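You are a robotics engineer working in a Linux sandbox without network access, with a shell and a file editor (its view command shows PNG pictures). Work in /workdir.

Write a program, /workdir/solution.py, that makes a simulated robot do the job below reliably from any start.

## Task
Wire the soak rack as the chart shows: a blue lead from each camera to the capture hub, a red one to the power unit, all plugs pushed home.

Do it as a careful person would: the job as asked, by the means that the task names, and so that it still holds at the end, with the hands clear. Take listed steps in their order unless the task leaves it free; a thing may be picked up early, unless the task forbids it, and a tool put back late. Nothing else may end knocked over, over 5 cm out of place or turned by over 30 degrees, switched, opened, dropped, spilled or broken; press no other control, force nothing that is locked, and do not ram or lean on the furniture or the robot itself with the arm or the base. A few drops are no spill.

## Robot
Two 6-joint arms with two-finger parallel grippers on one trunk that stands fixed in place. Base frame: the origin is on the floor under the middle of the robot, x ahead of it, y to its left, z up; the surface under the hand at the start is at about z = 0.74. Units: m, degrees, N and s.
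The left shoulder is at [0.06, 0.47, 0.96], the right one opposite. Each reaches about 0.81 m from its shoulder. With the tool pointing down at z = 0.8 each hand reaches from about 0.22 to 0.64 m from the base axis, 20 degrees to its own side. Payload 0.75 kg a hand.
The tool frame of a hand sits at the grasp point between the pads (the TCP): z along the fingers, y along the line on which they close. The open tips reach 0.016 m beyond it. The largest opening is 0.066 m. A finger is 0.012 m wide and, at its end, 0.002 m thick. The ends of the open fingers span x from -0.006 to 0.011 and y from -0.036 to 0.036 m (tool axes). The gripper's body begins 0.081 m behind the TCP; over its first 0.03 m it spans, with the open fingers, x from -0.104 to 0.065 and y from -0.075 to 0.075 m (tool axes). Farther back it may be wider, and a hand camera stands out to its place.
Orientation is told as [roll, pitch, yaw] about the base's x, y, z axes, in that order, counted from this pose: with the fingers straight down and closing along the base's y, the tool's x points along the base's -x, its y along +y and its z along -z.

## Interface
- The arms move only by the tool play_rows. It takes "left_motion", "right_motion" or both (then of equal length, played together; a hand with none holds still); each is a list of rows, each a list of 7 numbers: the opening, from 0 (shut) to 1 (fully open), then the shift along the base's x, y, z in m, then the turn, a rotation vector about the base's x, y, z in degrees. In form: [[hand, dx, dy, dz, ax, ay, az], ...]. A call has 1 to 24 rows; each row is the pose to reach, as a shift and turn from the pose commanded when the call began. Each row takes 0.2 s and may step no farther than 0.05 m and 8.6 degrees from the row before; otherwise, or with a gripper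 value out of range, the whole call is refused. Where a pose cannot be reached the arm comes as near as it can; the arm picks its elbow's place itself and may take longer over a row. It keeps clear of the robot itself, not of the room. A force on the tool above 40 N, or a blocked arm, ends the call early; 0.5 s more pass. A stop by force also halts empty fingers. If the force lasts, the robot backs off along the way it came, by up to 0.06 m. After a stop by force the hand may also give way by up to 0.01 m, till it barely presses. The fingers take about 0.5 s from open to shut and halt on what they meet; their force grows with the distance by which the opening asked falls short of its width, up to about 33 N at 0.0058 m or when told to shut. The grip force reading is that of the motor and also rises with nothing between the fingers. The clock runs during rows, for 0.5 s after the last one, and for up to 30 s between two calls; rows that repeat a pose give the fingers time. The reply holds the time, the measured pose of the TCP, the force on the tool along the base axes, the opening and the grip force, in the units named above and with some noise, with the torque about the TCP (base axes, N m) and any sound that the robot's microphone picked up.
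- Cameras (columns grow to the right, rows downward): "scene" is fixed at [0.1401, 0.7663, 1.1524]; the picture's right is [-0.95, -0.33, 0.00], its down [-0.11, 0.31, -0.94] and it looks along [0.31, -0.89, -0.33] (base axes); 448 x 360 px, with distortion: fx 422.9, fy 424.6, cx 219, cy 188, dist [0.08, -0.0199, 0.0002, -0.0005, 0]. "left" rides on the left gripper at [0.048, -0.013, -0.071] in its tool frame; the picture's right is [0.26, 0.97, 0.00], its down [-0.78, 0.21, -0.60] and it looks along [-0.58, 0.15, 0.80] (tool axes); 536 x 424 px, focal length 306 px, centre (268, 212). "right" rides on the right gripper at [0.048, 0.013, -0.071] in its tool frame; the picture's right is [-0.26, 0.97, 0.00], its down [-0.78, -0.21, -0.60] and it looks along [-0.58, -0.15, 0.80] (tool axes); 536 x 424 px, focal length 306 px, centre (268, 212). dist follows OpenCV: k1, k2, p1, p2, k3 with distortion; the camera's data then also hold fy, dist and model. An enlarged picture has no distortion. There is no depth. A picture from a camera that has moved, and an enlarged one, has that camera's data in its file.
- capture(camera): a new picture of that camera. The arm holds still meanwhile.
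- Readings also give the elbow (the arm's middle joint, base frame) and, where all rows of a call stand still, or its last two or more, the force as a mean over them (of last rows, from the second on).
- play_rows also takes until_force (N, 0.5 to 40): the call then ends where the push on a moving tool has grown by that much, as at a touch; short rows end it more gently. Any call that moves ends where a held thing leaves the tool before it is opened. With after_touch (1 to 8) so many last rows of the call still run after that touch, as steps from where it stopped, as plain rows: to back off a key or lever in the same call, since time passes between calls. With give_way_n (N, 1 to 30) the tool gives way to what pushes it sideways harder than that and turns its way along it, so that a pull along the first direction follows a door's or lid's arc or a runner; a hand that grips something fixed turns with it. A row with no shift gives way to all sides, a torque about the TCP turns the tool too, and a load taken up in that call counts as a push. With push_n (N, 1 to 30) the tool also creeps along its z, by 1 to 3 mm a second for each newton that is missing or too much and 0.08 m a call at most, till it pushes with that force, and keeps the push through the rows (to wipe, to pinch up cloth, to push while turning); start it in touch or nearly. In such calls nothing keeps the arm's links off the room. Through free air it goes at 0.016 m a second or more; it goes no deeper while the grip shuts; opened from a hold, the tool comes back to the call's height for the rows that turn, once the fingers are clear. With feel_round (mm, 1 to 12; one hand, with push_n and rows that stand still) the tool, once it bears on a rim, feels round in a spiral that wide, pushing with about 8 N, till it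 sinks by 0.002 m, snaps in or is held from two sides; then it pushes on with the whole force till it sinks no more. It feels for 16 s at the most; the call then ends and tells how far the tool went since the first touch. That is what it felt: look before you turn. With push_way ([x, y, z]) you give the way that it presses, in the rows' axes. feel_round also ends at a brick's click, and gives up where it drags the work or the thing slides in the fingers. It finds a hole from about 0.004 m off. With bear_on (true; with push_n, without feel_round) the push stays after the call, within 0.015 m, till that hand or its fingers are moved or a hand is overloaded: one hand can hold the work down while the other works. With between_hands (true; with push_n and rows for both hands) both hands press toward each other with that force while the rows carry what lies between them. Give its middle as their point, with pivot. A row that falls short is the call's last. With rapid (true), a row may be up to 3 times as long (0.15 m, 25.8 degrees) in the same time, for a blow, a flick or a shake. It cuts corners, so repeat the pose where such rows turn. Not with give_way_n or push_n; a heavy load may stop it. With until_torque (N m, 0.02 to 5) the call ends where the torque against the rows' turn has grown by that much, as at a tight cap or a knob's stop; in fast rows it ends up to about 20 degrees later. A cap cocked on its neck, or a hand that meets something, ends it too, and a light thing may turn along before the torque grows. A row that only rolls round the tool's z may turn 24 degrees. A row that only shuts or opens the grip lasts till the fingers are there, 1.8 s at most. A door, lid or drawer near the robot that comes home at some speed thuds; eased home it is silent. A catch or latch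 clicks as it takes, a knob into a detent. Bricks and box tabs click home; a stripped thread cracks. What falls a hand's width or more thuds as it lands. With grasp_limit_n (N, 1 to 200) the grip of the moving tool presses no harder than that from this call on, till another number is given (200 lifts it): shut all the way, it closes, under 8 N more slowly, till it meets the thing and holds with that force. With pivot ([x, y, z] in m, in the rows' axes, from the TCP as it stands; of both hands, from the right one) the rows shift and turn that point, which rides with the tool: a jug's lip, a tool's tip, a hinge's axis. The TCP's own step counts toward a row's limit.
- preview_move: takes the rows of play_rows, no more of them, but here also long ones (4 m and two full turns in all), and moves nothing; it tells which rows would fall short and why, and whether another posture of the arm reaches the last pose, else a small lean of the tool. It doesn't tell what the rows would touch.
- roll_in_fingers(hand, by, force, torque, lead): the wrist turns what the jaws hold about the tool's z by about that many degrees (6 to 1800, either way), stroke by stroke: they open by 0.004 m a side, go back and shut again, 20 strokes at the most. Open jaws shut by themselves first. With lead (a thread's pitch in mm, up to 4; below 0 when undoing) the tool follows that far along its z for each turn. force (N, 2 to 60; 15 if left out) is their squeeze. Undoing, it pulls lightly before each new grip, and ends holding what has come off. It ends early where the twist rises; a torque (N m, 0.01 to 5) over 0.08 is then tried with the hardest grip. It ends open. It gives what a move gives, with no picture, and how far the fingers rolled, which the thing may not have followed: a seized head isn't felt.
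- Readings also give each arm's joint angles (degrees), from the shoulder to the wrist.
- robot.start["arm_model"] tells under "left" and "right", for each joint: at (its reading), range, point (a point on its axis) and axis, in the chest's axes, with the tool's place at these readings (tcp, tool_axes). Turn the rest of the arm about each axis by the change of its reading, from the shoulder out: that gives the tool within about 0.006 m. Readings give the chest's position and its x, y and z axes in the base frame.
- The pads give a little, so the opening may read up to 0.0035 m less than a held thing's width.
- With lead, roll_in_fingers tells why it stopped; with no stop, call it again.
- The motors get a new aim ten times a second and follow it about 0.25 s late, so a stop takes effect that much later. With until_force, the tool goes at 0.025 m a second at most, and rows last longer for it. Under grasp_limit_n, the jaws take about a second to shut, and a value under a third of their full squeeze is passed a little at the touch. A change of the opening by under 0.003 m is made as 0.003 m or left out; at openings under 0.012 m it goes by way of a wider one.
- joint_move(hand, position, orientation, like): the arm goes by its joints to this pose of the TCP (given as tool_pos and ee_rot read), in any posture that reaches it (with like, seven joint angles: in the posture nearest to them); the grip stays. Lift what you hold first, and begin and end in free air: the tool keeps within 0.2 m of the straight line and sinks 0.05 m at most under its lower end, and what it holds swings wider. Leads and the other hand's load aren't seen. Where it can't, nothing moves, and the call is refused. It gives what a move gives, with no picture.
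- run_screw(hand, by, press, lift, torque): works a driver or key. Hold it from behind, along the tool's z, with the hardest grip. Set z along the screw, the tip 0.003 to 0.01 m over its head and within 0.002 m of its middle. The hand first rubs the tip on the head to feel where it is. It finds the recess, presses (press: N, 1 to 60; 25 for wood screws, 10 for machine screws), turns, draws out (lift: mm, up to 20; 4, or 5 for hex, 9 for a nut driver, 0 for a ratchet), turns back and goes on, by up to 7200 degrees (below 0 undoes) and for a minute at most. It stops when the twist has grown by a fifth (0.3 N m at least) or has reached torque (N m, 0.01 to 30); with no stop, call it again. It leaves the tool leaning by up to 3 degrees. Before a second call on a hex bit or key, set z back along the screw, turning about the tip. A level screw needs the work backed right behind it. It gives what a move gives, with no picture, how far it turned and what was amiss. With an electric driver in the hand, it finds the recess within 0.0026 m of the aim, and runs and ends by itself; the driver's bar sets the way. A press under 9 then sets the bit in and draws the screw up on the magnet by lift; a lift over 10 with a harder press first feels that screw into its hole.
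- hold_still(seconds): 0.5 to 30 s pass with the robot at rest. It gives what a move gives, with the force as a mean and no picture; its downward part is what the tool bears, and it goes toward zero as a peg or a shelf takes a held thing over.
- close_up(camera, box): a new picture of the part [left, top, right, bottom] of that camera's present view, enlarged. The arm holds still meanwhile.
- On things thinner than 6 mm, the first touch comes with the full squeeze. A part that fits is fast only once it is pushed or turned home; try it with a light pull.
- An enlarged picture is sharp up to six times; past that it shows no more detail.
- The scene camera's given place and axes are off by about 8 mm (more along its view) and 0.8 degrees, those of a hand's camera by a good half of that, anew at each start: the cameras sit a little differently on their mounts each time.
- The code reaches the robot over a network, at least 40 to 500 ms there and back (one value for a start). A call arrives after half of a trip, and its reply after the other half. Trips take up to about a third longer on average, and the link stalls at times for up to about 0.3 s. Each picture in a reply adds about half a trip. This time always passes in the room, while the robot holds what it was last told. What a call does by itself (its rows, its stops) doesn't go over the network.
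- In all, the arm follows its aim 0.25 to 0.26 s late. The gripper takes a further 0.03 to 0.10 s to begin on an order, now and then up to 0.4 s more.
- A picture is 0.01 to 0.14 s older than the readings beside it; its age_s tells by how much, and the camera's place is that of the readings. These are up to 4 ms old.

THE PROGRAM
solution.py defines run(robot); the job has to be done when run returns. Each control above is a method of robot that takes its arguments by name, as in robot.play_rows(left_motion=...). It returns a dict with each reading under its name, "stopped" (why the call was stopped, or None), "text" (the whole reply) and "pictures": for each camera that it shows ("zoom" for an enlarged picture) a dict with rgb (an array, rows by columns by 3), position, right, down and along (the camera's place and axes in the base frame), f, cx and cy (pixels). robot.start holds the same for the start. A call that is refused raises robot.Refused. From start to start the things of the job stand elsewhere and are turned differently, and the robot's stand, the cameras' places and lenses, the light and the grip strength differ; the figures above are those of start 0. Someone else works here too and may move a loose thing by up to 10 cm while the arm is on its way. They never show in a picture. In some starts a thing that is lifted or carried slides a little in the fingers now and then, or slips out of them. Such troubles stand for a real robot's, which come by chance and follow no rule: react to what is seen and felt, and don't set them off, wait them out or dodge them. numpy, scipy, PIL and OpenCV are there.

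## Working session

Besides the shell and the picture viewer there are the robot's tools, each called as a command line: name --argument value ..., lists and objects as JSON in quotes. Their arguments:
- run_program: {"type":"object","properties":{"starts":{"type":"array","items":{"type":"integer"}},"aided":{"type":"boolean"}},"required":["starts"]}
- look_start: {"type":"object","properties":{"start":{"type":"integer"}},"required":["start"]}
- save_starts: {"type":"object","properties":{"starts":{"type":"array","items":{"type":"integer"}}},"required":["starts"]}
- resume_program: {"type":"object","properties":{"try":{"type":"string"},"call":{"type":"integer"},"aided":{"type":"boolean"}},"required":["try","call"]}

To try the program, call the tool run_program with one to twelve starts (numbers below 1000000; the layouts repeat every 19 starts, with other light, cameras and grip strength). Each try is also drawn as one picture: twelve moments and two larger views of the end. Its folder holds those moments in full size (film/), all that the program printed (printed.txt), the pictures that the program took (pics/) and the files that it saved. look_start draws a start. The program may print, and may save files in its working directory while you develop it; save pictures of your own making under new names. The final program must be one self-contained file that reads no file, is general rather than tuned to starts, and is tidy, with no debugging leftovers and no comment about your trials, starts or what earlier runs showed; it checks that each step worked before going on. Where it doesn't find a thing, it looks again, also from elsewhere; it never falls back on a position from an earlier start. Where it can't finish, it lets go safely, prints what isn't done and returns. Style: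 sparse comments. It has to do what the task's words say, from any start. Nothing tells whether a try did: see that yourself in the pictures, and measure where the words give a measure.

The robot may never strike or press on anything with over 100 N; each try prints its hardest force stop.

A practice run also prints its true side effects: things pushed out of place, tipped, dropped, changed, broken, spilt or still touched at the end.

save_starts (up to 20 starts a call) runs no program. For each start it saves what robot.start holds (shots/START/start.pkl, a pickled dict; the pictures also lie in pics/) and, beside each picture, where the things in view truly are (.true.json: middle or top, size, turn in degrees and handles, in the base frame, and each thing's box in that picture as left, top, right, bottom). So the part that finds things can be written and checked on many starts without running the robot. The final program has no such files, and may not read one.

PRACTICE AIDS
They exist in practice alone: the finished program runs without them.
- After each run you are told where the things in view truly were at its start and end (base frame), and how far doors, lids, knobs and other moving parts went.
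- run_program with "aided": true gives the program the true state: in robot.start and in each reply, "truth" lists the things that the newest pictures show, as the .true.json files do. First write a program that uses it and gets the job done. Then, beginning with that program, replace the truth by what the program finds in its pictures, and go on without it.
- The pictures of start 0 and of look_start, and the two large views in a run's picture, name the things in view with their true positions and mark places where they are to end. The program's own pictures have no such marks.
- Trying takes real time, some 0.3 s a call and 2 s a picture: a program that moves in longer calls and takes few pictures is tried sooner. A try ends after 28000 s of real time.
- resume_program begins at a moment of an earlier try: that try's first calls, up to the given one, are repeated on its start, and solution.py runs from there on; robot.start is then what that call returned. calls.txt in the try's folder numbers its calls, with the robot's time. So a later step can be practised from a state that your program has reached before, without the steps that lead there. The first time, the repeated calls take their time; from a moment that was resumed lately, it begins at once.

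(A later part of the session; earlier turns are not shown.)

run_program --starts '[21,23,27,29,30,22,42,46,20,25]'

```text
start 21: the program ran to its end; ended at 175 s after 101 calls; force stops 0; side effects: none; picture: runs/049_start21/film.png
truly, at the start (base frame, m): data lead middle [0.354, 0.384, 0.742]; data plug middle [0.456, 0.44, 0.745], turned -73.0 degrees; data plug middle [0.47, 0.394, 0.745], turned -73.0 degrees; data lead middle [0.277, 0.203, 0.742]; data plug middle [0.389, 0.235, 0.745], turned -85.0 degrees; data plug middle [0.392, 0.19, 0.746], turned -87.0 degrees; data lead middle [0.364, 0.226, 0.743]; data plug middle [0.474, 0.252, 0.745], turned -83.0 degrees; data plug middle [0.48, 0.204, 0.745], turned -83.0 degrees; data lead middle [0.351, 0.159, 0.743]; data plug middle [0.467, 0.154, 0.745], turned -105.0 degrees; data plug middle [0.455, 0.107, 0.745], turned -105.0 degrees; power lead middle [0.349, 0.067, 0.742]; power plug middle [0.465, 0.056, 0.746], turned -108.0 degrees; power plug middle [0.451, 0.01, 0.746], turned -108.0 degrees; power lead middle [0.363, -0.023, 0.742]
truly, at the end (base frame, m): data lead middle [0.354, 0.384, 0.742]; data plug middle [0.456, 0.44, 0.745], turned -73.0 degrees; data plug middle [0.47, 0.394, 0.745], turned -73.0 degrees; data lead middle [0.277, 0.203, 0.742]; data plug middle [0.389, 0.235, 0.745], turned -85.0 degrees; data plug middle [0.392, 0.19, 0.746], turned -87.0 degrees; data lead middle [0.364, 0.226, 0.743]; data plug middle [0.474, 0.252, 0.745], turned -83.0 degrees; data plug middle [0.48, 0.204, 0.745], turned -83.0 degrees; data lead middle [0.351, 0.159, 0.743]; data plug middle [0.467, 0.154, 0.745], turned -105.0 degrees; data plug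 middle [0.455, 0.107, 0.745], turned -105.0 degrees; power lead middle [0.349, 0.067, 0.742]; power plug middle [0.465, 0.056, 0.746], turned -108.0 degrees; power plug middle [0.451, 0.01, 0.746], turned -108.0 degrees; power lead middle [0.363, -0.023, 0.742]

start 23: the program ran to its end; ended at 172 s after 101 calls; force stops 0; side effects: none; picture: runs/049_start23/film.png
truly, at the start (base frame, m): data lead middle [0.365, 0.395, 0.744]; data plug middle [0.476, 0.441, 0.745], turned -81.0 degrees; data plug middle [0.477, 0.392, 0.745], turned -77.0 degrees; data lead middle [0.353, 0.372, 0.743]; data plug middle [0.467, 0.347, 0.745], turned -112.0 degrees; data plug middle [0.447, 0.304, 0.745], turned -114.0 degrees; data lead middle [0.308, 0.222, 0.743]; data plug middle [0.423, 0.242, 0.745], turned -91.0 degrees; data plug middle [0.42, 0.196, 0.745], turned -93.0 degrees; data lead middle [0.329, 0.162, 0.743]; data plug middle [0.444, 0.152, 0.745], turned -105.0 degrees; data plug middle [0.432, 0.106, 0.745], turned -108.0 degrees; power lead middle [0.371, 0.03, 0.742]; power plug middle [0.482, 0.065, 0.746], turned -85.0 degrees; power plug middle [0.487, 0.017, 0.746], turned -85.0 degrees; power lead middle [0.302, -0.019, 0.745]
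truly, at the end (base frame, m): data lead middle [0.365, 0.395, 0.744]; data plug middle [0.476, 0.441, 0.745], turned -81.0 degrees; data plug middle [0.477, 0.392, 0.745], turned -77.0 degrees; data lead middle [0.353, 0.372, 0.743]; data plug middle [0.467, 0.347, 0.745], turned -112.0 degrees; data plug middle [0.447, 0.304, 0.745], turned -114.0 degrees; data lead middle [0.308, 0.222, 0.743]; data plug middle [0.423, 0.242, 0.745], turned -91.0 degrees; data plug middle [0.42, 0.196, 0.745], turned -93.0 degrees; data lead middle [0.329, 0.162, 0.743]; data plug middle [0.444, 0.152, 0.745], turned -105.0 degrees; data plug middle [0.432, 0.106, 0.745], turned -108.0 degrees; power lead middle [0.371, 0.03, 0.742]; power plug middle [0.482, 0.065, 0.746], turned -85.0 degrees; power plug middle [0.487, 0.017, 0.746], turned -85.0 degrees; power lead middle [0.302, -0.019, 0.745]

start 27: the program ran to its end; ended at 153 s after 101 calls; force stops 0; side effects: none; picture: runs/049_start27/film.png
truly, at the start (base frame, m): data lead middle [0.338, 0.394, 0.742]; data plug middle [0.453, 0.372, 0.745], turned -113.0 degrees; data plug middle [0.434, 0.328, 0.745], turned -113.0 degrees; data lead middle [0.36, 0.221, 0.742]; data plug middle [0.469, 0.261, 0.745], turned -82.0 degrees; data plug middle [0.476, 0.213, 0.745], turned -82.0 degrees; data lead middle [0.355, 0.148, 0.742]; data plug middle [0.47, 0.167, 0.745], turned -93.0 degrees; data plug middle [0.468, 0.119, 0.745], turned -93.0 degrees; data lead middle [0.321, 0.075, 0.742]; data plug middle [0.437, 0.08, 0.745], turned -99.0 degrees; data plug middle [0.429, 0.033, 0.745], turned -99.0 degrees; power lead middle [0.353, -0.101, 0.742]; power plug middle [0.451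, -0.038, 0.746], turned -73.0 degrees; power plug middle [0.468, -0.082, 0.746], turned -70.0 degrees; power lead middle [0.342, -0.121, 0.745]
truly, at the end (base frame, m): data lead middle [0.338, 0.394, 0.742]; data plug middle [0.453, 0.372, 0.745], turned -113.0 degrees; data plug middle [0.434, 0.328, 0.745], turned -113.0 degrees; data lead middle [0.36, 0.221, 0.742]; data plug middle [0.469, 0.261, 0.745], turned -82.0 degrees; data plug middle [0.476, 0.213, 0.745], turned -82.0 degrees; data lead middle [0.355, 0.148, 0.742]; data plug middle [0.47, 0.167, 0.745], turned -93.0 degrees; data plug middle [0.468, 0.119, 0.745], turned -93.0 degrees; data lead middle [0.321, 0.075, 0.742]; data plug middle [0.437, 0.08, 0.745], turned -99.0 degrees; data plug middle [0.429, 0.033, 0.745], turned -99.0 degrees; power lead middle [0.353, -0.101, 0.742]; power plug middle [0.451, -0.038, 0.746], turned -73.0 degrees; power plug middle [0.468, -0.082, 0.746], turned -70.0 degrees; power lead middle [0.342, -0.121, 0.745]

start 29: the program ran to its end; ended at 154 s after 101 calls; force stops 0; side effects: none; picture: runs/049_start29/film.png
truly, at the start (base frame, m): data lead middle [0.301, 0.379, 0.742]; data plug middle [0.416, 0.399, 0.745], turned -92.0 degrees; data plug middle [0.414, 0.351, 0.745], turned -92.0 degrees; data lead middle [0.273, 0.205, 0.742]; data plug middle [0.363, 0.279, 0.745], turned -63.0 degrees; data plug middle [0.385, 0.236, 0.745], turned -63.0 degrees; data lead middle [0.37, 0.202, 0.745]; data plug middle [0.485, 0.199, 0.745], turned -105.0 degrees; data plug middle [0.473, 0.152, 0.745], turned -105.0 degrees; data lead middle [0.371, 0.079, 0.742]; data plug middle [0.479, 0.097, 0.745], turned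 -81.0 degrees; data plug middle [0.487, 0.05, 0.745], turned -81.0 degrees; power lead middle [0.309, 0.034, 0.742]; power plug middle [0.42, 0.044, 0.746], turned -96.0 degrees; power plug middle [0.423, -0.002, 0.746], turned -99.0 degrees; power lead middle [0.325, -0.026, 0.744]
truly, at the end (base frame, m): data lead middle [0.301, 0.379, 0.742]; data plug middle [0.416, 0.399, 0.745], turned -92.0 degrees; data plug middle [0.414, 0.351, 0.745], turned -92.0 degrees; data lead middle [0.273, 0.205, 0.742]; data plug middle [0.363, 0.279, 0.745], turned -63.0 degrees; data plug middle [0.385, 0.236, 0.745], turned -63.0 degrees; data lead middle [0.37, 0.202, 0.745]; data plug middle [0.485, 0.199, 0.745], turned -105.0 degrees; data plug middle [0.473, 0.152, 0.745], turned -105.0 degrees; data lead middle [0.371, 0.079, 0.742]; data plug middle [0.479, 0.097, 0.745], turned -81.0 degrees; data plug middle [0.487, 0.05, 0.745], turned -81.0 degrees; power lead middle [0.309, 0.034, 0.742]; power plug middle [0.42, 0.044, 0.746], turned -96.0 degrees; power plug middle [0.423, -0.002, 0.746], turned -99.0 degrees; power lead middle [0.325, -0.026, 0.744]

start 30: the program ran to its end; ended at 149 s after 101 calls; force stops 0; side effects: none; picture: runs/049_start30/film.png
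truly, at the start (base frame, m): data lead middle [0.39, 0.381, 0.742]; data plug middle [0.492, 0.325, 0.745], turned -107.0 degrees; data lead middle [0.288, 0.169, 0.743]; data plug middle [0.385, 0.237, 0.745], turned -68.0 degrees; data plug middle [0.4, 0.191, 0.745], turned -70.0 degrees; data lead middle [0.33, 0.117, 0.743]; data plug middle [0.442, 0.147, 0.745], turned -87.0 degrees; data plug middle [0.445, 0.099, 0.745], turned -88.0 degrees; data lead middle [0.37, 0.042, 0.743]; data plug middle [0.486, 0.061, 0.745], turned -94.0 degrees; data plug middle [0.481, 0.013, 0.745], turned -95.0 degrees; power lead middle [0.369, -0.014, 0.743]; power plug middle [0.482, -0.028, 0.746], turned -102.0 degrees; power plug middle [0.472, -0.073, 0.746], turned -109.0 degrees; power lead middle [0.361, -0.178, 0.742]; power plug middle [0.469, -0.136, 0.746], turned -81.0 degrees
truly, at the end (base frame, m): data lead middle [0.39, 0.381, 0.742]; data plug middle [0.506, 0.371, 0.745], turned -107.0 degrees; data plug middle [0.492, 0.325, 0.745], turned -107.0 degrees; data lead middle [0.288, 0.169, 0.743]; data plug middle [0.385, 0.237, 0.745], turned -68.0 degrees; data plug middle [0.4, 0.191, 0.745], turned -70.0 degrees; data lead middle [0.33, 0.117, 0.743]; data plug middle [0.442, 0.147, 0.745], turned -87.0 degrees; data plug middle [0.445, 0.099, 0.745], turned -88.0 degrees; data lead middle [0.37, 0.042, 0.743]; data plug middle [0.486, 0.061, 0.745], turned -94.0 degrees; data plug middle [0.481, 0.013, 0.745], turned -95.0 degrees; power lead middle [0.369, -0.014, 0.743]; power plug middle [0.482, -0.028, 0.746], turned -102.0 degrees; power plug middle [0.472, -0.073, 0.746], turned -109.0 degrees; power lead middle [0.361, -0.178, 0.742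]

start 22: the program ran to its end; ended at 149 s after 101 calls; force stops 0; side effects: none; picture: runs/049_start22/film.png
truly, at the start (base frame, m): data lead middle [0.384, 0.301, 0.742]; data plug middle [0.495, 0.335, 0.745], turned -85.0 degrees; data plug middle [0.499, 0.287, 0.745], turned -85.0 degrees; data lead middle [0.374, 0.225, 0.742]; data plug middle [0.49, 0.229, 0.745], turned -100.0 degrees; data plug middle [0.482, 0.182, 0.745], turned -100.0 degrees; data lead middle [0.297, 0.104, 0.743]; data plug middle [0.418, 0.087, 0.745], turned -110.0 degrees; data plug middle [0.39, 0.043, 0.745], turned -106.0 degrees; data lead middle [0.364, 0.049, 0.742]; data plug middle [0.48, 0.039, 0.745], turned -107.0 degrees; data plug middle [0.466, -0.007, 0.745], turned -107.0 degrees; power lead middle [0.357, -0.121, 0.743]; power plug middle [0.459, -0.065, 0.746], turned -71.0 degrees; power plug middle [0.472, -0.109, 0.746], turned -79.0 degrees; power lead middle [0.336, -0.178, 0.743]
truly, at the end (base frame, m): data lead middle [0.384, 0.301, 0.742]; data plug middle [0.495, 0.335, 0.745], turned -85.0 degrees; data plug middle [0.499, 0.287, 0.745], turned -85.0 degrees; data lead middle [0.374, 0.225, 0.742]; data plug middle [0.49, 0.229, 0.745], turned -100.0 degrees; data plug middle [0.482, 0.182, 0.745], turned -100.0 degrees; data lead middle [0.297, 0.104, 0.743]; data plug middle [0.418, 0.087, 0.745], turned -110.0 degrees; data plug middle [0.39, 0.043, 0.745], turned -106.0 degrees; data lead middle [0.364, 0.049, 0.742]; data plug middle [0.48, 0.039, 0.745], turned -107.0 degrees; data plug middle [0.466, -0.007, 0.745], turned -107.0 degrees; power lead middle [0.357, -0.121, 0.743]; power plug middle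 [0.459, -0.065, 0.746], turned -71.0 degrees; power plug middle [0.472, -0.109, 0.746], turned -79.0 degrees; power lead middle [0.336, -0.178, 0.743]

start 42: the program ran to its end; ended at 174 s after 101 calls; force stops 0; side effects: none; picture: runs/049_start42/film.png
truly, at the start (base frame, m): data lead middle [0.365, 0.395, 0.744]; data plug middle [0.476, 0.441, 0.745], turned -81.0 degrees; data plug middle [0.477, 0.392, 0.745], turned -77.0 degrees; data lead middle [0.353, 0.372, 0.743]; data plug middle [0.467, 0.347, 0.745], turned -112.0 degrees; data plug middle [0.447, 0.304, 0.745], turned -114.0 degrees; data lead middle [0.308, 0.222, 0.743]; data plug middle [0.423, 0.242, 0.745], turned -91.0 degrees; data plug middle [0.42, 0.196, 0.745], turned -93.0 degrees; data lead middle [0.329, 0.162, 0.743]; data plug middle [0.444, 0.152, 0.745], turned -105.0 degrees; data plug middle [0.432, 0.106, 0.745], turned -108.0 degrees; power lead middle [0.371, 0.03, 0.742]; power plug middle [0.482, 0.065, 0.746], turned -85.0 degrees; power plug middle [0.487, 0.017, 0.746], turned -85.0 degrees; power lead middle [0.302, -0.019, 0.745]
truly, at the end (base frame, m): data lead middle [0.365, 0.395, 0.744]; data plug middle [0.476, 0.441, 0.745], turned -81.0 degrees; data plug middle [0.477, 0.392, 0.745], turned -77.0 degrees; data lead middle [0.353, 0.372, 0.743]; data plug middle [0.467, 0.347, 0.745], turned -112.0 degrees; data plug middle [0.447, 0.304, 0.745], turned -114.0 degrees; data lead middle [0.308, 0.222, 0.743]; data plug middle [0.423, 0.242, 0.745], turned -91.0 degrees; data plug middle [0.42, 0.196, 0.745], turned -93.0 degrees; data lead middle [0.329, 0.162, 0.743]; data plug middle [0.444, 0.152, 0.745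], turned -105.0 degrees; data plug middle [0.432, 0.106, 0.745], turned -108.0 degrees; power lead middle [0.371, 0.03, 0.742]; power plug middle [0.482, 0.065, 0.746], turned -85.0 degrees; power plug middle [0.487, 0.017, 0.746], turned -85.0 degrees; power lead middle [0.302, -0.019, 0.745]

start 46: the program ran to its end; ended at 145 s after 101 calls; force stops 0; side effects: none; picture: runs/049_start46/film.png
truly, at the start (base frame, m): data lead middle [0.338, 0.394, 0.742]; data plug middle [0.453, 0.372, 0.745], turned -113.0 degrees; data plug middle [0.434, 0.328, 0.745], turned -113.0 degrees; data lead middle [0.36, 0.221, 0.742]; data plug middle [0.469, 0.261, 0.745], turned -82.0 degrees; data plug middle [0.476, 0.213, 0.745], turned -82.0 degrees; data lead middle [0.355, 0.148, 0.742]; data plug middle [0.47, 0.167, 0.745], turned -93.0 degrees; data plug middle [0.468, 0.119, 0.745], turned -93.0 degrees; data lead middle [0.321, 0.075, 0.742]; data plug middle [0.437, 0.08, 0.745], turned -99.0 degrees; data plug middle [0.429, 0.033, 0.745], turned -99.0 degrees; power lead middle [0.353, -0.101, 0.742]; power plug middle [0.451, -0.038, 0.746], turned -73.0 degrees; power plug middle [0.468, -0.082, 0.746], turned -70.0 degrees; power lead middle [0.342, -0.121, 0.745]
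truly, at the end (base frame, m): data lead middle [0.338, 0.394, 0.742]; data plug middle [0.453, 0.372, 0.745], turned -113.0 degrees; data plug middle [0.434, 0.328, 0.745], turned -113.0 degrees; data lead middle [0.36, 0.221, 0.742]; data plug middle [0.469, 0.261, 0.745], turned -82.0 degrees; data plug middle [0.476, 0.213, 0.745], turned -82.0 degrees; data lead middle [0.355, 0.148, 0.742]; data plug middle [0.47, 0.167, 0.745], turned -93.0 degrees; data plug middle [0.468, 0.119, 0.745], turned -93.0 degrees; data lead middle [0.321, 0.075, 0.742]; data plug middle [0.437, 0.08, 0.745], turned -99.0 degrees; data plug middle [0.429, 0.033, 0.745], turned -99.0 degrees; power lead middle [0.353, -0.101, 0.742]; power plug middle [0.451, -0.038, 0.746], turned -73.0 degrees; power plug middle [0.468, -0.082, 0.746], turned -70.0 degrees; power lead middle [0.342, -0.121, 0.745]

start 20: the program ran to its end; ended at 210 s after 126 calls; force stops 0; side effects: none; picture: runs/049_start20/film.png
truly, at the start (base frame, m): data lead middle [0.308, 0.276, 0.742]; data plug middle [0.397, 0.351, 0.745], turned -62.0 degrees; data plug middle [0.419, 0.308, 0.745], turned -62.0 degrees; data lead middle [0.307, 0.203, 0.744]; data plug middle [0.42, 0.239, 0.745], turned -80.0 degrees; data plug middle [0.42, 0.194, 0.745], turned -84.0 degrees; data lead middle [0.336, 0.153, 0.743]; data plug middle [0.453, 0.15, 0.745], turned -101.0 degrees; data plug middle [0.44, 0.103, 0.745], turned -104.0 degrees; data lead middle [0.345, 0.025, 0.742]; data plug middle [0.457, 0.055, 0.745], turned -87.0 degrees; data plug middle [0.46, 0.007, 0.745], turned -87.0 degrees; power lead middle [0.307, -0.053, 0.742]; power plug middle [0.422, -0.035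, 0.746], turned -93.0 degrees; power plug middle [0.419, -0.083, 0.746], turned -93.0 degrees; power lead middle [0.366, -0.118, 0.742]
truly, at the end (base frame, m): data lead middle [0.308, 0.276, 0.742]; data plug middle [0.397, 0.351, 0.745], turned -62.0 degrees; data plug middle [0.419, 0.308, 0.745], turned -62.0 degrees; data lead middle [0.307, 0.203, 0.744]; data plug middle [0.42, 0.239, 0.745], turned -80.0 degrees; data plug middle [0.42, 0.194, 0.745], turned -84.0 degrees; data lead middle [0.336, 0.153, 0.743]; data plug middle [0.453, 0.15, 0.745], turned -101.0 degrees; data lead middle [0.345, 0.025, 0.742]; data plug middle [0.457, 0.055, 0.745], turned -87.0 degrees; data plug middle [0.46, 0.007, 0.745], turned -87.0 degrees; power lead middle [0.307, -0.053, 0.742]; power plug middle [0.422, -0.035, 0.746], turned -93.0 degrees; power plug middle [0.419, -0.083, 0.746], turned -93.0 degrees; power lead middle [0.366, -0.118, 0.742]; power plug middle [0.485, -0.103, 0.746], turned -103.0 degrees

start 25: the program ran to its end; ended at 155 s after 101 calls; force stops 0; side effects: none; picture: runs/049_start25/film.png
truly, at the start (base frame, m): data lead middle [0.388, 0.276, 0.744]; data plug middle [0.493, 0.328, 0.745], turned -74.0 degrees; data plug middle [0.504, 0.281, 0.745], turned -76.0 degrees; data lead middle [0.359, 0.248, 0.742]; data plug middle [0.47, 0.212, 0.745], turned -117.0 degrees; data plug middle [0.445, 0.171, 0.745], turned -115.0 degrees; data lead middle [0.297, 0.057, 0.743]; data plug middle [0.4, 0.113, 0.745], turned -73.0 degrees; data plug middle [0.412, 0.066, 0.745], turned -71.0 degrees; data lead middle [0.367, 0.025, 0.744]; data plug middle [0.484, 0.047, 0.745], turned -91.0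 degrees; data plug middle [0.478, 0.0, 0.745], turned -96.0 degrees; power lead middle [0.36, -0.046, 0.745]; power plug middle [0.473, -0.067, 0.746], turned -112.0 degrees; power plug middle [0.457, -0.112, 0.746], turned -113.0 degrees; power lead middle [0.273, -0.163, 0.742]
truly, at the end (base frame, m): data lead middle [0.388, 0.276, 0.744]; data plug middle [0.493, 0.328, 0.745], turned -74.0 degrees; data plug middle [0.504, 0.281, 0.745], turned -76.0 degrees; data lead middle [0.359, 0.248, 0.742]; data plug middle [0.47, 0.212, 0.745], turned -117.0 degrees; data plug middle [0.445, 0.171, 0.745], turned -115.0 degrees; data lead middle [0.297, 0.057, 0.743]; data plug middle [0.4, 0.113, 0.745], turned -73.0 degrees; data plug middle [0.412, 0.066, 0.745], turned -71.0 degrees; data lead middle [0.367, 0.025, 0.744]; data plug middle [0.484, 0.047, 0.745], turned -91.0 degrees; data plug middle [0.478, 0.0, 0.745], turned -96.0 degrees; power lead middle [0.36, -0.046, 0.745]; power plug middle [0.473, -0.067, 0.746], turned -112.0 degrees; power plug middle [0.457, -0.112, 0.746], turned -113.0 degrees; power lead middle [0.273, -0.163, 0.742]
```

```bash
cd /workdir; cp solution_039.py solution.py; cat runs/049_*/log.txt | grep -c unseen; ls runs | tail -12; diff -rq src src_047; cat dev/sheet.py
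```

```text
0
048_start4
048_start8
049_start20
049_start21
049_start22
049_start23
049_start25
049_start27
049_start29
049_start30
049_start42
049_start46
import cv2,numpy as np
def sheet(ims,cols,path,scale=1.0,labels=None):
    h=max(i.shape[0] for i in ims); w=max(i.shape[1] for i in ims)
    out=[]
    for k,i in enumerate(ims):
        if i.ndim==2: i=cv2.cvtColor(i,cv2.COLOR_GRAY2RGB)
        t=np.zeros((h,w,3),np.uint8); t[:i.shape[0],:i.shape[1]]=i[...,::-1]
        if labels: cv2.putText(t,str(labels[k]),(4,16),0,0.5,(0,255,255),1)
        out.append(t)
    while len(out)%cols: out.append(out[0]*0)
    m=np.vstack([np.hstack(out[i:i+cols]) for i in range(0,len(out),cols)])
    if scale!=1: m=cv2.resize(m,None,fx=scale,fy=scale,interpolation=cv2.INTER_AREA if scale<1 else cv2.INTER_CUBIC)
    cv2.imwrite(path,m)
```

```bash
cd /workdir; ls; wc -l src/*.py solution.py; diff -rq src src_047; cat clean.sh mk.sh
```

```text
clean.sh
dev
lay.py
mk.sh
mont.py
pics
runs
shots
solution.py
solution_039.py
src
src_016
src_019
src_028
src_031
src_037
src_038
src_039
src_047
start0
v
   126 src/p1_geometry.py
   187 src/p2_bench.py
   154 src/p3_model.py
   295 src/p4_plugs.py
   219 src/p5_arm.py
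   343 src/p6_plan.py
   535 src/p7_job.py
  1817 solution.py
  3676 total
#!/bin/sh
cd /workdir; cat src/p*.py | grep -v '#D$' > solution.py; python3 -c "import ast;ast.parse(open('solution.py').read())"
#!/bin/sh
cd /workdir; cat src/p*.py "$@" > solution.py; python3 -c "import ast;ast.parse(open('solution.py').read())"
```

```bash
cd /workdir; cat src/p7_job.py
```

```text
# The job

SEARCH_PLACES = ((0.38, 0.15, 0.93), (0.43, 0.20, 0.89), (0.40, 0.12, 0.89), (0.43, 0.28, 0.90),
                 (0.32, 0.22, 0.93), (0.42, 0.08, 0.93), (0.30, 0.10, 0.93))
CALIBRATION_POSES = (((-0.13, 0.12, 0.13), -15, -35, 0), ((-0.10, 0.15, 0.10), -20, 0, 20),
                     ((-0.11, 0.20, 0.12), -10, -10, -25), ((-0.10, 0.22, 0.10), -5, 35, 0))
SURVEY_PLACES = ((-0.09, 0.36), (-0.20, 0.42), (-0.22, 0.30), (-0.22, 0.17), (-0.22, 0.04), (-0.09, 0.13))
CARRY_Z, HIGH_Z = 0.065, 0.14
TAUT = 0.28
# Aims at a socket, in mm outward and up: a pushing hand drifts toward the robot's middle.
AIMS = ((0.7, 0.3), (0.7, 0.3), (1.8, 0.3), (0.7, 1.5), (-0.5, 0.3), (0.7, -0.9), (2.0, 1.5), (-1.6, 0.3))
# Steps of a push in N, each with the share of the joints' friction that is added to it.
PUSHES = ((3, 1), (6.5, 1), (10, 0.7), (14, 0.4), (17, 0.2), (20, 0), (23, 0))


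class Job:
    def __init__(self, robot):
        self.arms = [Arm(robot, side) for side in ("left", "right")]
        self.busy = self.arms[0]
        self.plugs = []
        self.undone = ["the wiring"]
        self.carried = None
        self.views = []
        self.mirages = []  # places where cables only look like a plug

    def park(self, arm):
        arm.grip = 1.0
        place = apply(arm.model.base(), [0.32, 0.42 * arm.sign, 0.98])
        arm.go(shifted(arm.T, z=max(0, 0.11 - arm.T[2, 3])), tool(place))

    def call_on(self, arm):
        if self.busy is not arm:
            self.park(self.busy)
        self.busy = arm

    def nearest(self, T):
        return min(self.arms, key=lambda arm: arm.model.stretch(tool(middle(T))))

    # Looking

    def calibrate(self, arm):
        self.call_on(arm)
        for x, y, z in SEARCH_PLACES:
            arm.go(tool([x, y * arm.sign, z]))
            picture = arm.robot.capture(camera=arm.side)["pictures"][arm.side]
            if arm.model.find_bench(picture, arm.q):
                break
        else:
            raise Failed("the rack was not found")
        arm.look()
        for place, pitch, yaw, roll in CALIBRATION_POSES:
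            goal = tool(np.multiply(place, [1, arm.sign, 1]), pitch, yaw * arm.sign, roll * arm.sign)
            if arm.ease(goal) > 2:
                arm.go(goal)
                arm.look()
        if len(arm.model.sightings) < 3:
            raise Failed("the labels on the rack were not made out")

    def read_wiring(self):
        """The hub's and the power unit's port for each camera."""
        columns = {}
        for (pitch, y), arm in itertools.product(((-32, 0.10), (-40, 0.16)), self.arms[::-1]):
            for yaw in (15, 3, 27):
                goal = tool([-0.13, y * arm.sign, 0.22], pitch, -yaw * arm.sign)
                if arm.ease(goal) > 2:
                    self.call_on(arm)
                    arm.go(goal)
                    for column, reading in read_chart(arm.look()).items():
                        columns[column] = max(reading, columns.get(column, reading))
                if len(columns) == 3 and min(columns.values())[0] > 0.86:
                    log('chart', columns)  #D
                    return {colour: dict(zip(columns["camera"][1], map(int, columns[colour][1])))
                            for colour in SIZES}
        raise Failed("the chart could not be read")

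    def overlook(self, arm, point, distance, yaw=0):
        """A picture of a point from as steeply above as the arm can manage."""
        for turn, pitch in itertools.product((np.clip(yaw, -40, 40), -25 * arm.sign), range(6, -45, -6)):
            goal = tool(point, pitch, turn) @ pose(None, [0, 0, -distance])
            if arm.ease(goal) > 5:
                with self.trying("way to a view"):
                    self.call_on(arm)
                    arm.grip = 1.0
                    arm.go(shifted(arm.T, z=max(0, min(0.09, goal[2, 3]) - arm.T[2, 3])), goal)
                    self.views = self.views[-30:] + [arm.look()]
                    return self.views[-1]
                break
        return None

    def survey(self, aside=0.0):
        views = []
        for arm in sorted(self.arms, key=lambda arm: arm is not self.busy):
            for x, y in SURVEY_PLACES:
                views.append(self.overlook(arm, [x + aside / 2, (y + aside) * arm.sign, 0], 0.19))
                if views[-1]: keep('survey', views[-1])  #D
        return [view for view in views if view]

    def finds(self, views, colour):
        hulls = [plug.hull() for plug in self.plugs if plug.in_socket]
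        return distinct([(T, share) for view in views for T, share in find_plugs(view, colour, hulls)
                         if share > 0.88 or all(norm(middle(T) - place) > 0.015 for place in self.mirages)])

    def find_leads(self):
        views = []
        for aside in (0.0, 0.04, -0.04, 0.02, -0.02):
            views += self.survey(aside)
            found = {colour: self.finds(views, colour) for colour in SIZES}
            log('found', {c: np.array([f[1] for f in found[c]]) for c in found})  #D
            if any(len(finds) > 8 and finds[8][1] > 0.85 for finds in found.values()):
                views = []  # a plug has been moved between two pictures
            elif all(len(finds) >= 8 and finds[7][1] > 0.7 for finds in found.values()):
                break
        if min(map(len, found.values())) < 8:
            raise Failed("not all the plugs were found")
        return {colour: pair_up([Plug(colour, T) for T, _ in finds[:8]])
                for colour, finds in found.items()}

    def track(self, views, reach=0.02):
        """Follows the loose plugs as far as reach in the views; returns the poses found for them."""
        found = {}
        for colour in SIZES:
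            loose = [plug for plug in self.plugs if plug.colour == colour and not plug.in_socket]
            finds = self.finds(views, colour)
            if not loose or not finds:
                continue
            ways = np.array([[norm(middle(T) - middle(plug.T)) for T, _ in finds] for plug in loose])
            allowed = ways < np.where(ways.min(0) < 0.008, 0.008, reach)
            costs = np.sqrt(ways + 0.002) + [0.6 * (1 - share) for _, share in finds]
            if len({frozenset((loose[i], loose[i].mate)) for i, j in zip(*linear_sum_assignment(np.where(allowed, costs, 0.9))) if allowed[i, j] and ways[i, j] > 0.02}) > 1: log('  AMBIG', colour, 'pic', len(OUT))  #D
            for i, j in zip(*linear_sum_assignment(np.where(allowed, costs, 0.9))):
                if allowed[i, j]:
                    found[loose[i]], share = finds[j]
                    if ways[i, j] > 0.015: log('  moved', loose[i].name, fmt(loose[i].T), fmt(finds[j][0]), round(finds[j][1], 2))  #D
                    if share > 0.85 or ways[i, j] > 0.015:
                        loose[i].T = found[loose[i]]
        return found

    def look_closely(self, arm, plug):
        """Finds a loose plug near where it was; returns a close view of it, if it is there."""
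        lookers = sorted(self.arms, key=lambda other: other is not arm)
        yaw = np.clip(heading(plug.T), -40, 40) * (1, -1, 0)[plug.misses % 3]
        if not any(self.overlook(looker, middle(plug.T), 0.10, yaw) for looker in lookers):
            return None
        keep('over', self.views[-1])  #D
        seen = self.track(self.views[-1:]).get(plug)
        close = self.busy.zoom(middle(plug.T), 2.5)
        guesses = [plug.T] if seen is None or seen is plug.T else [seen, plug.T]
        T, share = max((refit(close, plug.colour, T) for T in (*guesses, turned_round(guesses[0]))),
                       key=lambda fit: fit[1])
        others = [other for other in self.plugs if other is not plug]
        leaning, fit = seek_leaning(close, plug.colour, others) if share < 0.7 else (T, share)
        if share < 0.7: log('  leaning', fmt(leaning), round(fit, 2), round(share, 2))  #D
        fit *= norm(middle(leaning) - middle(plug.T)) < 0.03
        if fit > 0.75:
            T, share = leaning, fit
        keep('close', close, colour=plug.colour, T=T); log('  close', fmt(T), round(share, 2), seen is not None)  #D
        taken = any(norm(middle(other.T) - middle(T)) < min(0.009, norm(middle(plug.T) - middle(T)))
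                    for other in others)
        if share > (0.7 if seen is None and not plug.in_socket else 0.55) and not taken:
            plug.T, plug.misses = T, 0
            return close
        plug.misses += 1
        if share < 0.45 and fit < 0.55 or plug.misses % 3 == 0:
            self.mirages.append(middle(plug.T))
        if plug.in_socket:
            plug.T = lying(plug.colour, -0.035, plug.T[1, 3], 0)
        return None

    def inspect(self, arm, plug):
        """Finds a loose plug afresh, wherever it has got to; returns a close view of it."""
        close = self.look_closely(arm, plug)
        for aside in (0.0, 0.04):
            views = [] if close else self.survey(aside)
            for _ in range(4):
                if not close and plug in self.track(views, 0.4):
                    close = self.look_closely(arm, plug)
        if not close:
            self.mirages = []
            raise Failed("it was not found")
        return close

    def is_home(self, arm, plug):
        """Looks whether a plug sits straight and right home in its socket."""
        view = arm.zoom(middle(plug.socket), 2.5)
        guesses = [plug.socket @ pose(euler(0, 0, yaw), [-out, 0, 0]) for out, yaw in
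                   ((0, 0), (0.001, 6), (0.001, -6), (0.002, 12), (0.002, -12), (0.004, 0), (0.008, 0))]
        T, share = best_fit(view, plug.colour, guesses, [0.004, 0.001, 0.0003, 0.03, 0.01, 0.05], view.fingers)
        keep('home', view, colour=plug.colour, T=T); log('  home', fmt(inverse(plug.socket) @ T), round(share, 2))  #D
        if share > 0.45:
            plug.T = T
        gap, askew = (0.001, 4) if plug.presses else (0.0003, 2.5)
        return share > 0.45 and T[0, 3] > -gap and abs(heading(T)) < askew

    # Handling

    def check_grip(self, arm, plug, by_neck=False):
        width = SIZES[plug.colour][0]
        least, most = (0.001, 0.0087) if by_neck else (width - 0.0028, width + 0.0002)
        if not least <= arm.reading("opening") <= most:
            raise Failed(f"the fingers closed to {1000 * arm.reading('opening'):.0f} mm")

    def grasp(self, plug, hold, along, opening, room):
        """Closes the fingers on a plug; returns the tool's pose there and the plug's pose in it."""
        arm = hold.arm
        log('  grip', round(along * 1e3), round(opening * 1e3), round(room * 1e3, 1))  #D
        self.call_on(arm)
        grasp = hold.pose(plug.T, along)
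        arm.grip = opening / FULL_OPENING
        arm.go(shifted(grasp, z=0.08), shifted(grasp, z=0.028))
        arm.look()
        view = arm.zoom(middle(plug.T))
        T, share = refit(view, plug.colour, plug.T)
        keep('hover', view, colour=plug.colour, T=T); log('  hover', fmt(inverse(plug.T) @ T), round(share, 2))  #D
        if share < 0.5 and (in_sight(view, plug) or not hold.by_neck):
            raise Failed("it is no longer where it was")
        T = plug.T = plug.T if share < 0.5 else T
        if abs(plug.roll) > ON_EDGE + 10 and not hold.by_neck:
            raise Failed("it stands on its edge")
        grasp = hold.pose(T, along)
        if room < 0 and not hold.by_neck:  # a fingertip has to stay above a cable
            grasp = shifted(grasp, z=np.clip(0.006 - apply(grasp, FINGERTIP)[2], 0, 0.0025))
        arm.go(shifted(grasp, z=0.014), pace=0.008)
        arm.settle(shifted(grasp, z=0.014), 0.0015, 2)
        arm.go(grasp, pace=0.005)
        arm.settle(grasp, 0.001, 2)
        log('  at', mm(twist(grasp, arm.T)), hold.roll(T))  #D
        if arm.T[2, 3] > grasp[2, 3] + 0.0035:
            raise Failed("the fingers came down on something")
        held = hold.held(plug)
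        held[:3, 3] = (inverse(arm.T) @ T)[:3, 3] * [1, 0, 1]
        self.carried = plug, held
        arm.set_opening(0)
        arm.slacken()
        log('  closed', arm.reading('opening'))  #D
        self.check_grip(arm, plug, hold.by_neck)
        return grasp, held

    def pick(self, plug, hold, close):
        """Takes a plug and draws it back from under any cable; returns its pose in the hand."""
        arm = hold.arm
        along, opening, room = choose_grip(close, plug, hold.by_neck)
        plug.fumbles += 1
        grasp, held = self.grasp(plug, hold, along, opening, room)
        clear = shifted(grasp, z=0 if plug.in_socket else 0.007)
        for draw in (0.03, 0.015, 0) if room < 0.008 or plug.T[0, 3] > -0.05 else (0,):
            back = moved(clear, -draw * plug.T[:3, 0] * [1, 1, 0])
            path = [clear, back, shifted(back, z=0.021)]
            if min(map(arm.ease, path[1:])) > 0:
                break
        arm.go(*path, pace=0.012)
        if room < 0.003 and not hold.by_neck and any(other.seated for other in self.plugs):
            held = self.measure(arm, plug, held, 0.65)  # a finished cable may be caught with it
        plug.fumbles = 0
        if hold.by_neck: keep('neck', arm.look(), colour=plug.colour, T=arm.T @ held)  #D
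        return held

    def carry(self, arm, plug, held, goal, height):
        """Crosses to a pose as high up as is asked and as the cable allows, to keep it off the others."""
        path = []
        for T in between(arm.T, goal, np.linspace(0, 1, 5)):
            rear = apply(T @ held, [-BODY, 0, 0])
            level = height
            if plug.mate.seated:
                chord = norm((rear - apply(plug.mate.socket, [-BODY, 0, 0]))[:2])
                level = min(height, max(CARRY_Z, SOCKET_Z + np.sqrt(max(0, TAUT ** 2 - chord ** 2))))
            rises = np.linspace(max(0, level - rear[2]), 0, 5)
            path.append(shifted(T, z=next((z for z in rises if arm.ease(shifted(T, z=z)) > 0), 0)))
        arm.go(*path, goal, pace=0.02)

    def measure(self, arm, plug, held, enough=0.55):
        """Finds how a plug sits in the fingers."""
        self.check_grip(arm, plug)
        hand = arm.look().tool
        view = arm.zoom(middle(hand @ held))
        guesses = [varied(hand @ held, x, z, 0, pitch) for x, z, pitch in
                   itertools.product((0, -0.005, 0.005), (0, -0.003, 0.003), (0, 12, -12, 24, -24))]
        T, share = best_fit(view, plug.colour, guesses, [0.003, 0.001, 0.003, 0.02, 0.15, 0.015],
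                            view.fingers[:1])
        keep('held', view, colour=plug.colour, T=T); log('  held', fmt(inverse(hand @ held) @ T), round(share, 2), 'labels', arm.view.labels, 'play', np.degrees(arm.model.play), 'tip in plug', apply(inverse(T) @ hand, FINGERTIP) * 1e3)  #D
        if share < enough:
            raise Failed("it could not be made out in the fingers")
        self.carried = plug, inverse(hand) @ T
        return self.carried[1]

    def line_up(self, arm, plug, held):
        """Brings a plug in front of its socket; returns its pose in the hand and the tool's seat."""
        seat = best_seat(arm, plug, held)[1]
        for _ in range(4):
            arm.go(shifted(seat, x=-METAL - 0.022), pace=0.012)
            arm.lean([1, 0, 0])
            arm.go(shifted(seat, x=-METAL - 0.016), pace=0.004, steady=True)
            held = self.measure(arm, plug, held)
            ease, seat = best_seat(arm, plug, held)
            if ease < 1 or apply(seat, FINGERTIP)[0] > -0.007:
                raise Failed("it sits badly in the fingers")
            error = twist(seat, arm.T)
            log('  lined', mm(error), round(ease))  #D
            if norm(error[1:3]) < 0.004 and norm(error[3:]) < 0.06:
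                break
        return held, seat

    def insert(self, arm, plug, held):
        above = shifted(best_seat(arm, plug, held)[1], z=CARRY_Z - SOCKET_Z)
        self.carry(arm, plug, held, shifted(above, x=-0.05), HIGH_Z if plug.mate.seated else 0.085)
        arm.go(shifted(above, x=-0.036), pace=0.02)
        for outward, up in AIMS:
            self.check_grip(arm, plug)
            held, seat = self.line_up(arm, plug, held)
            mouth = shifted(seat, -METAL, arm.sign * outward / 1000, up / 1000)
            for depth in (-0.011, -0.007, -0.004, -0.0015, 0.001, 0.003):
                arm.go(shifted(mouth, x=depth), pace=0.003, steady=True)
                log('    step', (apply(arm.T @ held, [METAL, 0, 0]) - apply(mouth @ held, [METAL, 0, 0])) * 1e3, arm.reading('ft_force'))  #D
            if self.push_home(arm, held, mouth):
                return
        raise Failed("it did not go into its socket")

    def push_home(self, arm, held, mouth, pushes=PUSHES):
        def tip():
            return apply(arm.T @ held, [METAL, 0, 0]) - apply(mouth @ held, [METAL, 0, 0])

        def push(force, lean):
            """The harder the push, the less is spent on friction, which counts toward the force limit."""
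            goal = moved(mouth, tip() + [0.0025, 0, 0])
            arm.way = way * lean
            arm.press(goal, force, apply(goal @ held, [METAL, 0, 0]))
            log('    push', force, tip() * 1e3, mm(twist(goal, arm.T))[3:], arm.reading('ft_force'), arm.snapped)  #D
            return norm(arm.reading("ft_force"))

        arm.snapped, way = False, arm.way
        with contextlib.suppress(Failed):  # at the robot's force limit the plug is home or on the rim
            for force, lean in pushes:
                felt = push(force, lean)
                if arm.snapped or felt > 36 or force >= 10 and tip()[0] < 0.004 or tip()[0] > METAL + 0.004:
                    break
            if arm.snapped and felt < 26:  # the catch takes a little before the end
                push(10, 0.4)
        depth = tip()[0]
        arm.trim = np.zeros(6)
        arm.slacken()
        log('    slack', tip() * 1e3)  #D
        return depth > METAL - (0.003 if arm.snapped else 0.0005)

    def press_in(self, plug, hold, close):
        """Pushes a plug right home that a tug on its cable has left askew."""
        _, held = self.grasp(plug, hold, *choose_grip(close, plug, False))
        hold.arm.lean([1, 0, 0])
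        caught = plug.T[0, 3] > -0.0015
        self.push_home(hold.arm, held, shifted(plug.socket @ inverse(held), x=-METAL),
                       PUSHES[:4] if caught else PUSHES)

    def let_go(self, arm, plug):
        arm.set_opening(max(arm.reading("opening"), SIZES[plug.colour][0]) + 0.008)
        self.carried = None
        start = arm.T
        way = max(-start[:3, 2], np.array([0, 0, 1]), key=lambda way: arm.ease(moved(start, 0.06 * way)) > 0)
        arm.go(moved(start, 0.025 * way), pace=0.008)
        arm.grip = 0.7
        arm.go(moved(start, 0.06 * way), pace=0.015)

    def put_down(self, arm, plug, held, T, height=CARRY_Z):
        goal = resting_pose(arm, plug, held, T)
        if goal is None:
            raise Failed("it cannot be laid there")
        self.carry(arm, plug, held, shifted(goal, z=0.015), height)
        arm.go(goal, pace=0.005)
        arm.settle(goal, 0.0015, 2)
        plug.T = T
        self.let_go(arm, plug)

    def advance(self, plug):
        """Plugs a plug in, or else lays it where it can be taken better."""
        hold = plan_direct(self.arms, plug, plug.T)
        close = self.inspect(hold.arm if hold else self.nearest(plug.T), plug)
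        cramped = not plug.in_socket and needs_neck(close, plug)
        hold = not cramped and plan_direct(self.arms, plug, plug.T)
        log('  plan', hold and (hold.arm.side, hold.pitch))  #D
        if hold and (plug.in_socket or not hold.fouls(plug.T, self.plugs)):
            plug.presses += plug.in_socket
            if plug.in_socket and plug.presses % 2:
                self.press_in(plug, hold, close)
            else:
                self.insert(hold.arm, plug, self.pick(plug, hold, close))
            self.let_go(hold.arm, plug)
            plug.T = plug.socket
            hold.arm.look()
            plug.seated = self.is_home(hold.arm, plug)
            if not plug.seated:
                raise Failed("it is not right home")
            return
        hold, T = plan_relay(self.arms, plug, self.plugs, clutter_map(self.views, plug), cramped)
        self.overlook(hold.arm, middle(T), 0.15)
        hold, T = plan_relay(self.arms, plug, self.plugs, clutter_map(self.views, plug), cramped)
        log('  relay', hold.arm.side, *hold[1:], fmt(T))  #D
        self.put_down(hold.arm, plug, self.pick(plug, hold, close), T, HIGH_Z if plug.mate.seated else CARRY_Z)

    def shift(self, plug, T):
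        """Moves a loose plug to another pose on the table."""
        arms = sorted(self.arms, key=lambda arm: arm is not self.busy)
        hold = plan_shift(arms, plug, T)
        close = self.inspect(hold.arm if hold else self.nearest(plug.T), plug)
        if norm(middle(plug.T) - middle(T)) > 0.012 or abs(heading(plug.T)) > 20:
            hold = plan_shift(arms, plug, T, needs_neck(close, plug))
            if not hold:
                raise Failed("it lies out of reach")
            log('  hold', hold.arm.side, *hold[1:])  #D
            self.put_down(hold.arm, plug, self.pick(plug, hold, close), T, 0.035)

    def tidy(self, leads):
        """Draws the loose leads back side by side, so that no finished cable will lie on a plug."""
        done = []
        while True:
            lead, moves = plan_tidying(leads, done)
            if not lead:
                self.track(self.survey(), 0.4)
                lead, moves = plan_tidying(leads, done)
            if not lead:
                return
            done.append(lead)
            for plug, T in moves:
                log('== tidy', plug.name, fmt(plug.T), fmt(T), 't', self.busy.reply['time'], 'pic', len(OUT))  #D
                with self.trying(plug.name):
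                    self.shift(plug, T)
            view = self.overlook(self.busy, [ROW_X + 0.02, lane_of(lead), 0], 0.15)
            if view: keep('after', view)  #D
            self.track([view] if view else [])

    def lay_aside(self, arm, plug, held):
        """Lays a held plug on a free place."""
        x, _, z = middle(arm.T @ held)
        back = shifted(arm.T, x=min(0, -0.075 - x))
        arm.go(back, shifted(back, z=max(0, CARRY_Z - z)), pace=0.012)
        plug.T = arm.T @ held
        places = free_places(self.arms, plug, clutter_map(self.views + [arm.look()], plug))
        below = lying(plug.colour, *middle(plug.T)[:2], heading(plug.T))
        for T in itertools.chain(itertools.islice(places, 40), [below]):
            if resting_pose(arm, plug, held, T) is not None:
                return self.put_down(arm, plug, held, T)
        arm.go(grounded(plug, held, arm.T), pace=0.008)
        plug.T = below
        self.let_go(arm, plug)

    def recover(self):
        """Lays down whatever is held and lifts the hand clear."""
        arm = self.busy
        for _ in range(3):
            try:
                if self.carried:
                    plug, held = self.carried
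                    T = arm.T @ held
                    if T[2, 3] > 0.014 and arm.reading("opening") > 0.002:
                        self.lay_aside(arm, plug, held)
                    else:
                        plug.T = lying(plug.colour, *middle(T)[:2], heading(T))
                        self.let_go(arm, plug)
                x, _, z = arm.T[:3, 3]
                arm.go(shifted(arm.T, x=np.clip(-0.1 - x, -0.005, 0.02), z=max(0, 0.09 - z)), pace=0.015)
                return
            except Exception as trouble:
                print("While letting go:", trouble)
        self.carried = None
        with contextlib.suppress(Failed, arm.robot.Refused):
            arm.set_opening(0.03)
        if arm.T[2, 3] > CARRY_Z:
            arm.anchor(arm.rest)

    @contextlib.contextmanager
    def trying(self, task):
        """Whatever goes wrong within, the hand ends empty and clear, and the job goes on."""
        try:
            yield
        except Exception as trouble:
            print(f"Trouble with the {task}: {trouble}")
            log('  FAILED', repr(trouble), '' if isinstance(trouble, Failed) else traceback.format_exc())  #D
            self.recover()

    def wire(self):
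        """Works through the plugs in their order; one that pops out comes first again."""
        tries = dict.fromkeys(self.plugs, 6)
        while plug := next((plug for plug in tries if tries[plug] and not plug.seated), None):
            tries[plug] -= 1
            log('==', plug.name, fmt(plug.T), 't', self.busy.reply['time'], 'pic', len(OUT))  #D
            with self.trying(plug.name):
                self.advance(plug)
            if any(arm.popped for arm in self.arms):
                self.review()

    def review(self):
        """Looks at every plug that has been pushed home."""
        for arm in self.arms:
            arm.popped = False
        for plug in sorted(self.plugs, key=lambda plug: plug.socket[1, 3] * self.busy.sign, reverse=True):
            arm = self.nearest(plug.socket)
            if plug.seated and self.overlook(arm, middle(plug.socket), 0.08):
                plug.seated = self.is_home(arm, plug)

    def any_loose(self):
        views = self.survey()
        return any(share > 0.85 for colour in SIZES for _, share in self.finds(views, colour))

    def do(self):
        for arm in self.arms:
            self.park(arm)
        for arm in self.arms:
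            self.calibrate(arm)
        wiring = self.read_wiring()
        leads = self.find_leads()
        both = leads["blue"] + leads["red"]
        self.plugs = [plug for lead in both for plug in lead]
        keep('mark', self.views[-1])  #D
        self.tidy(both)
        keep('mark', self.views[-1])  #D
        for colour in SIZES:
            assign(leads[colour], colour, wiring[colour])
        self.plugs = work_order(both, self.busy.model.base()[1, 3])
        for p in self.plugs: log(p.name, fmt(p.T), round(p.socket[1, 3], 3))  #D
        for _ in range(3):
            self.wire()
            self.review()
            self.undone = [plug.name for plug in self.plugs if not plug.seated]
            if not self.undone and self.any_loose():
                self.undone = ["a plug that still lies on the table"]
            if not self.undone:
                break


def run(robot):
    job = Job(robot)
    with job.trying("job"):
        job.do()
    if job.undone: job.survey()  #D
    dump()  #D
    for arm in job.arms:
        with contextlib.suppress(Failed, robot.Refused):
            job.park(arm)
    print("Not done: " + ", ".join(job.undone) if job.undone else "All the plugs are home.")
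```

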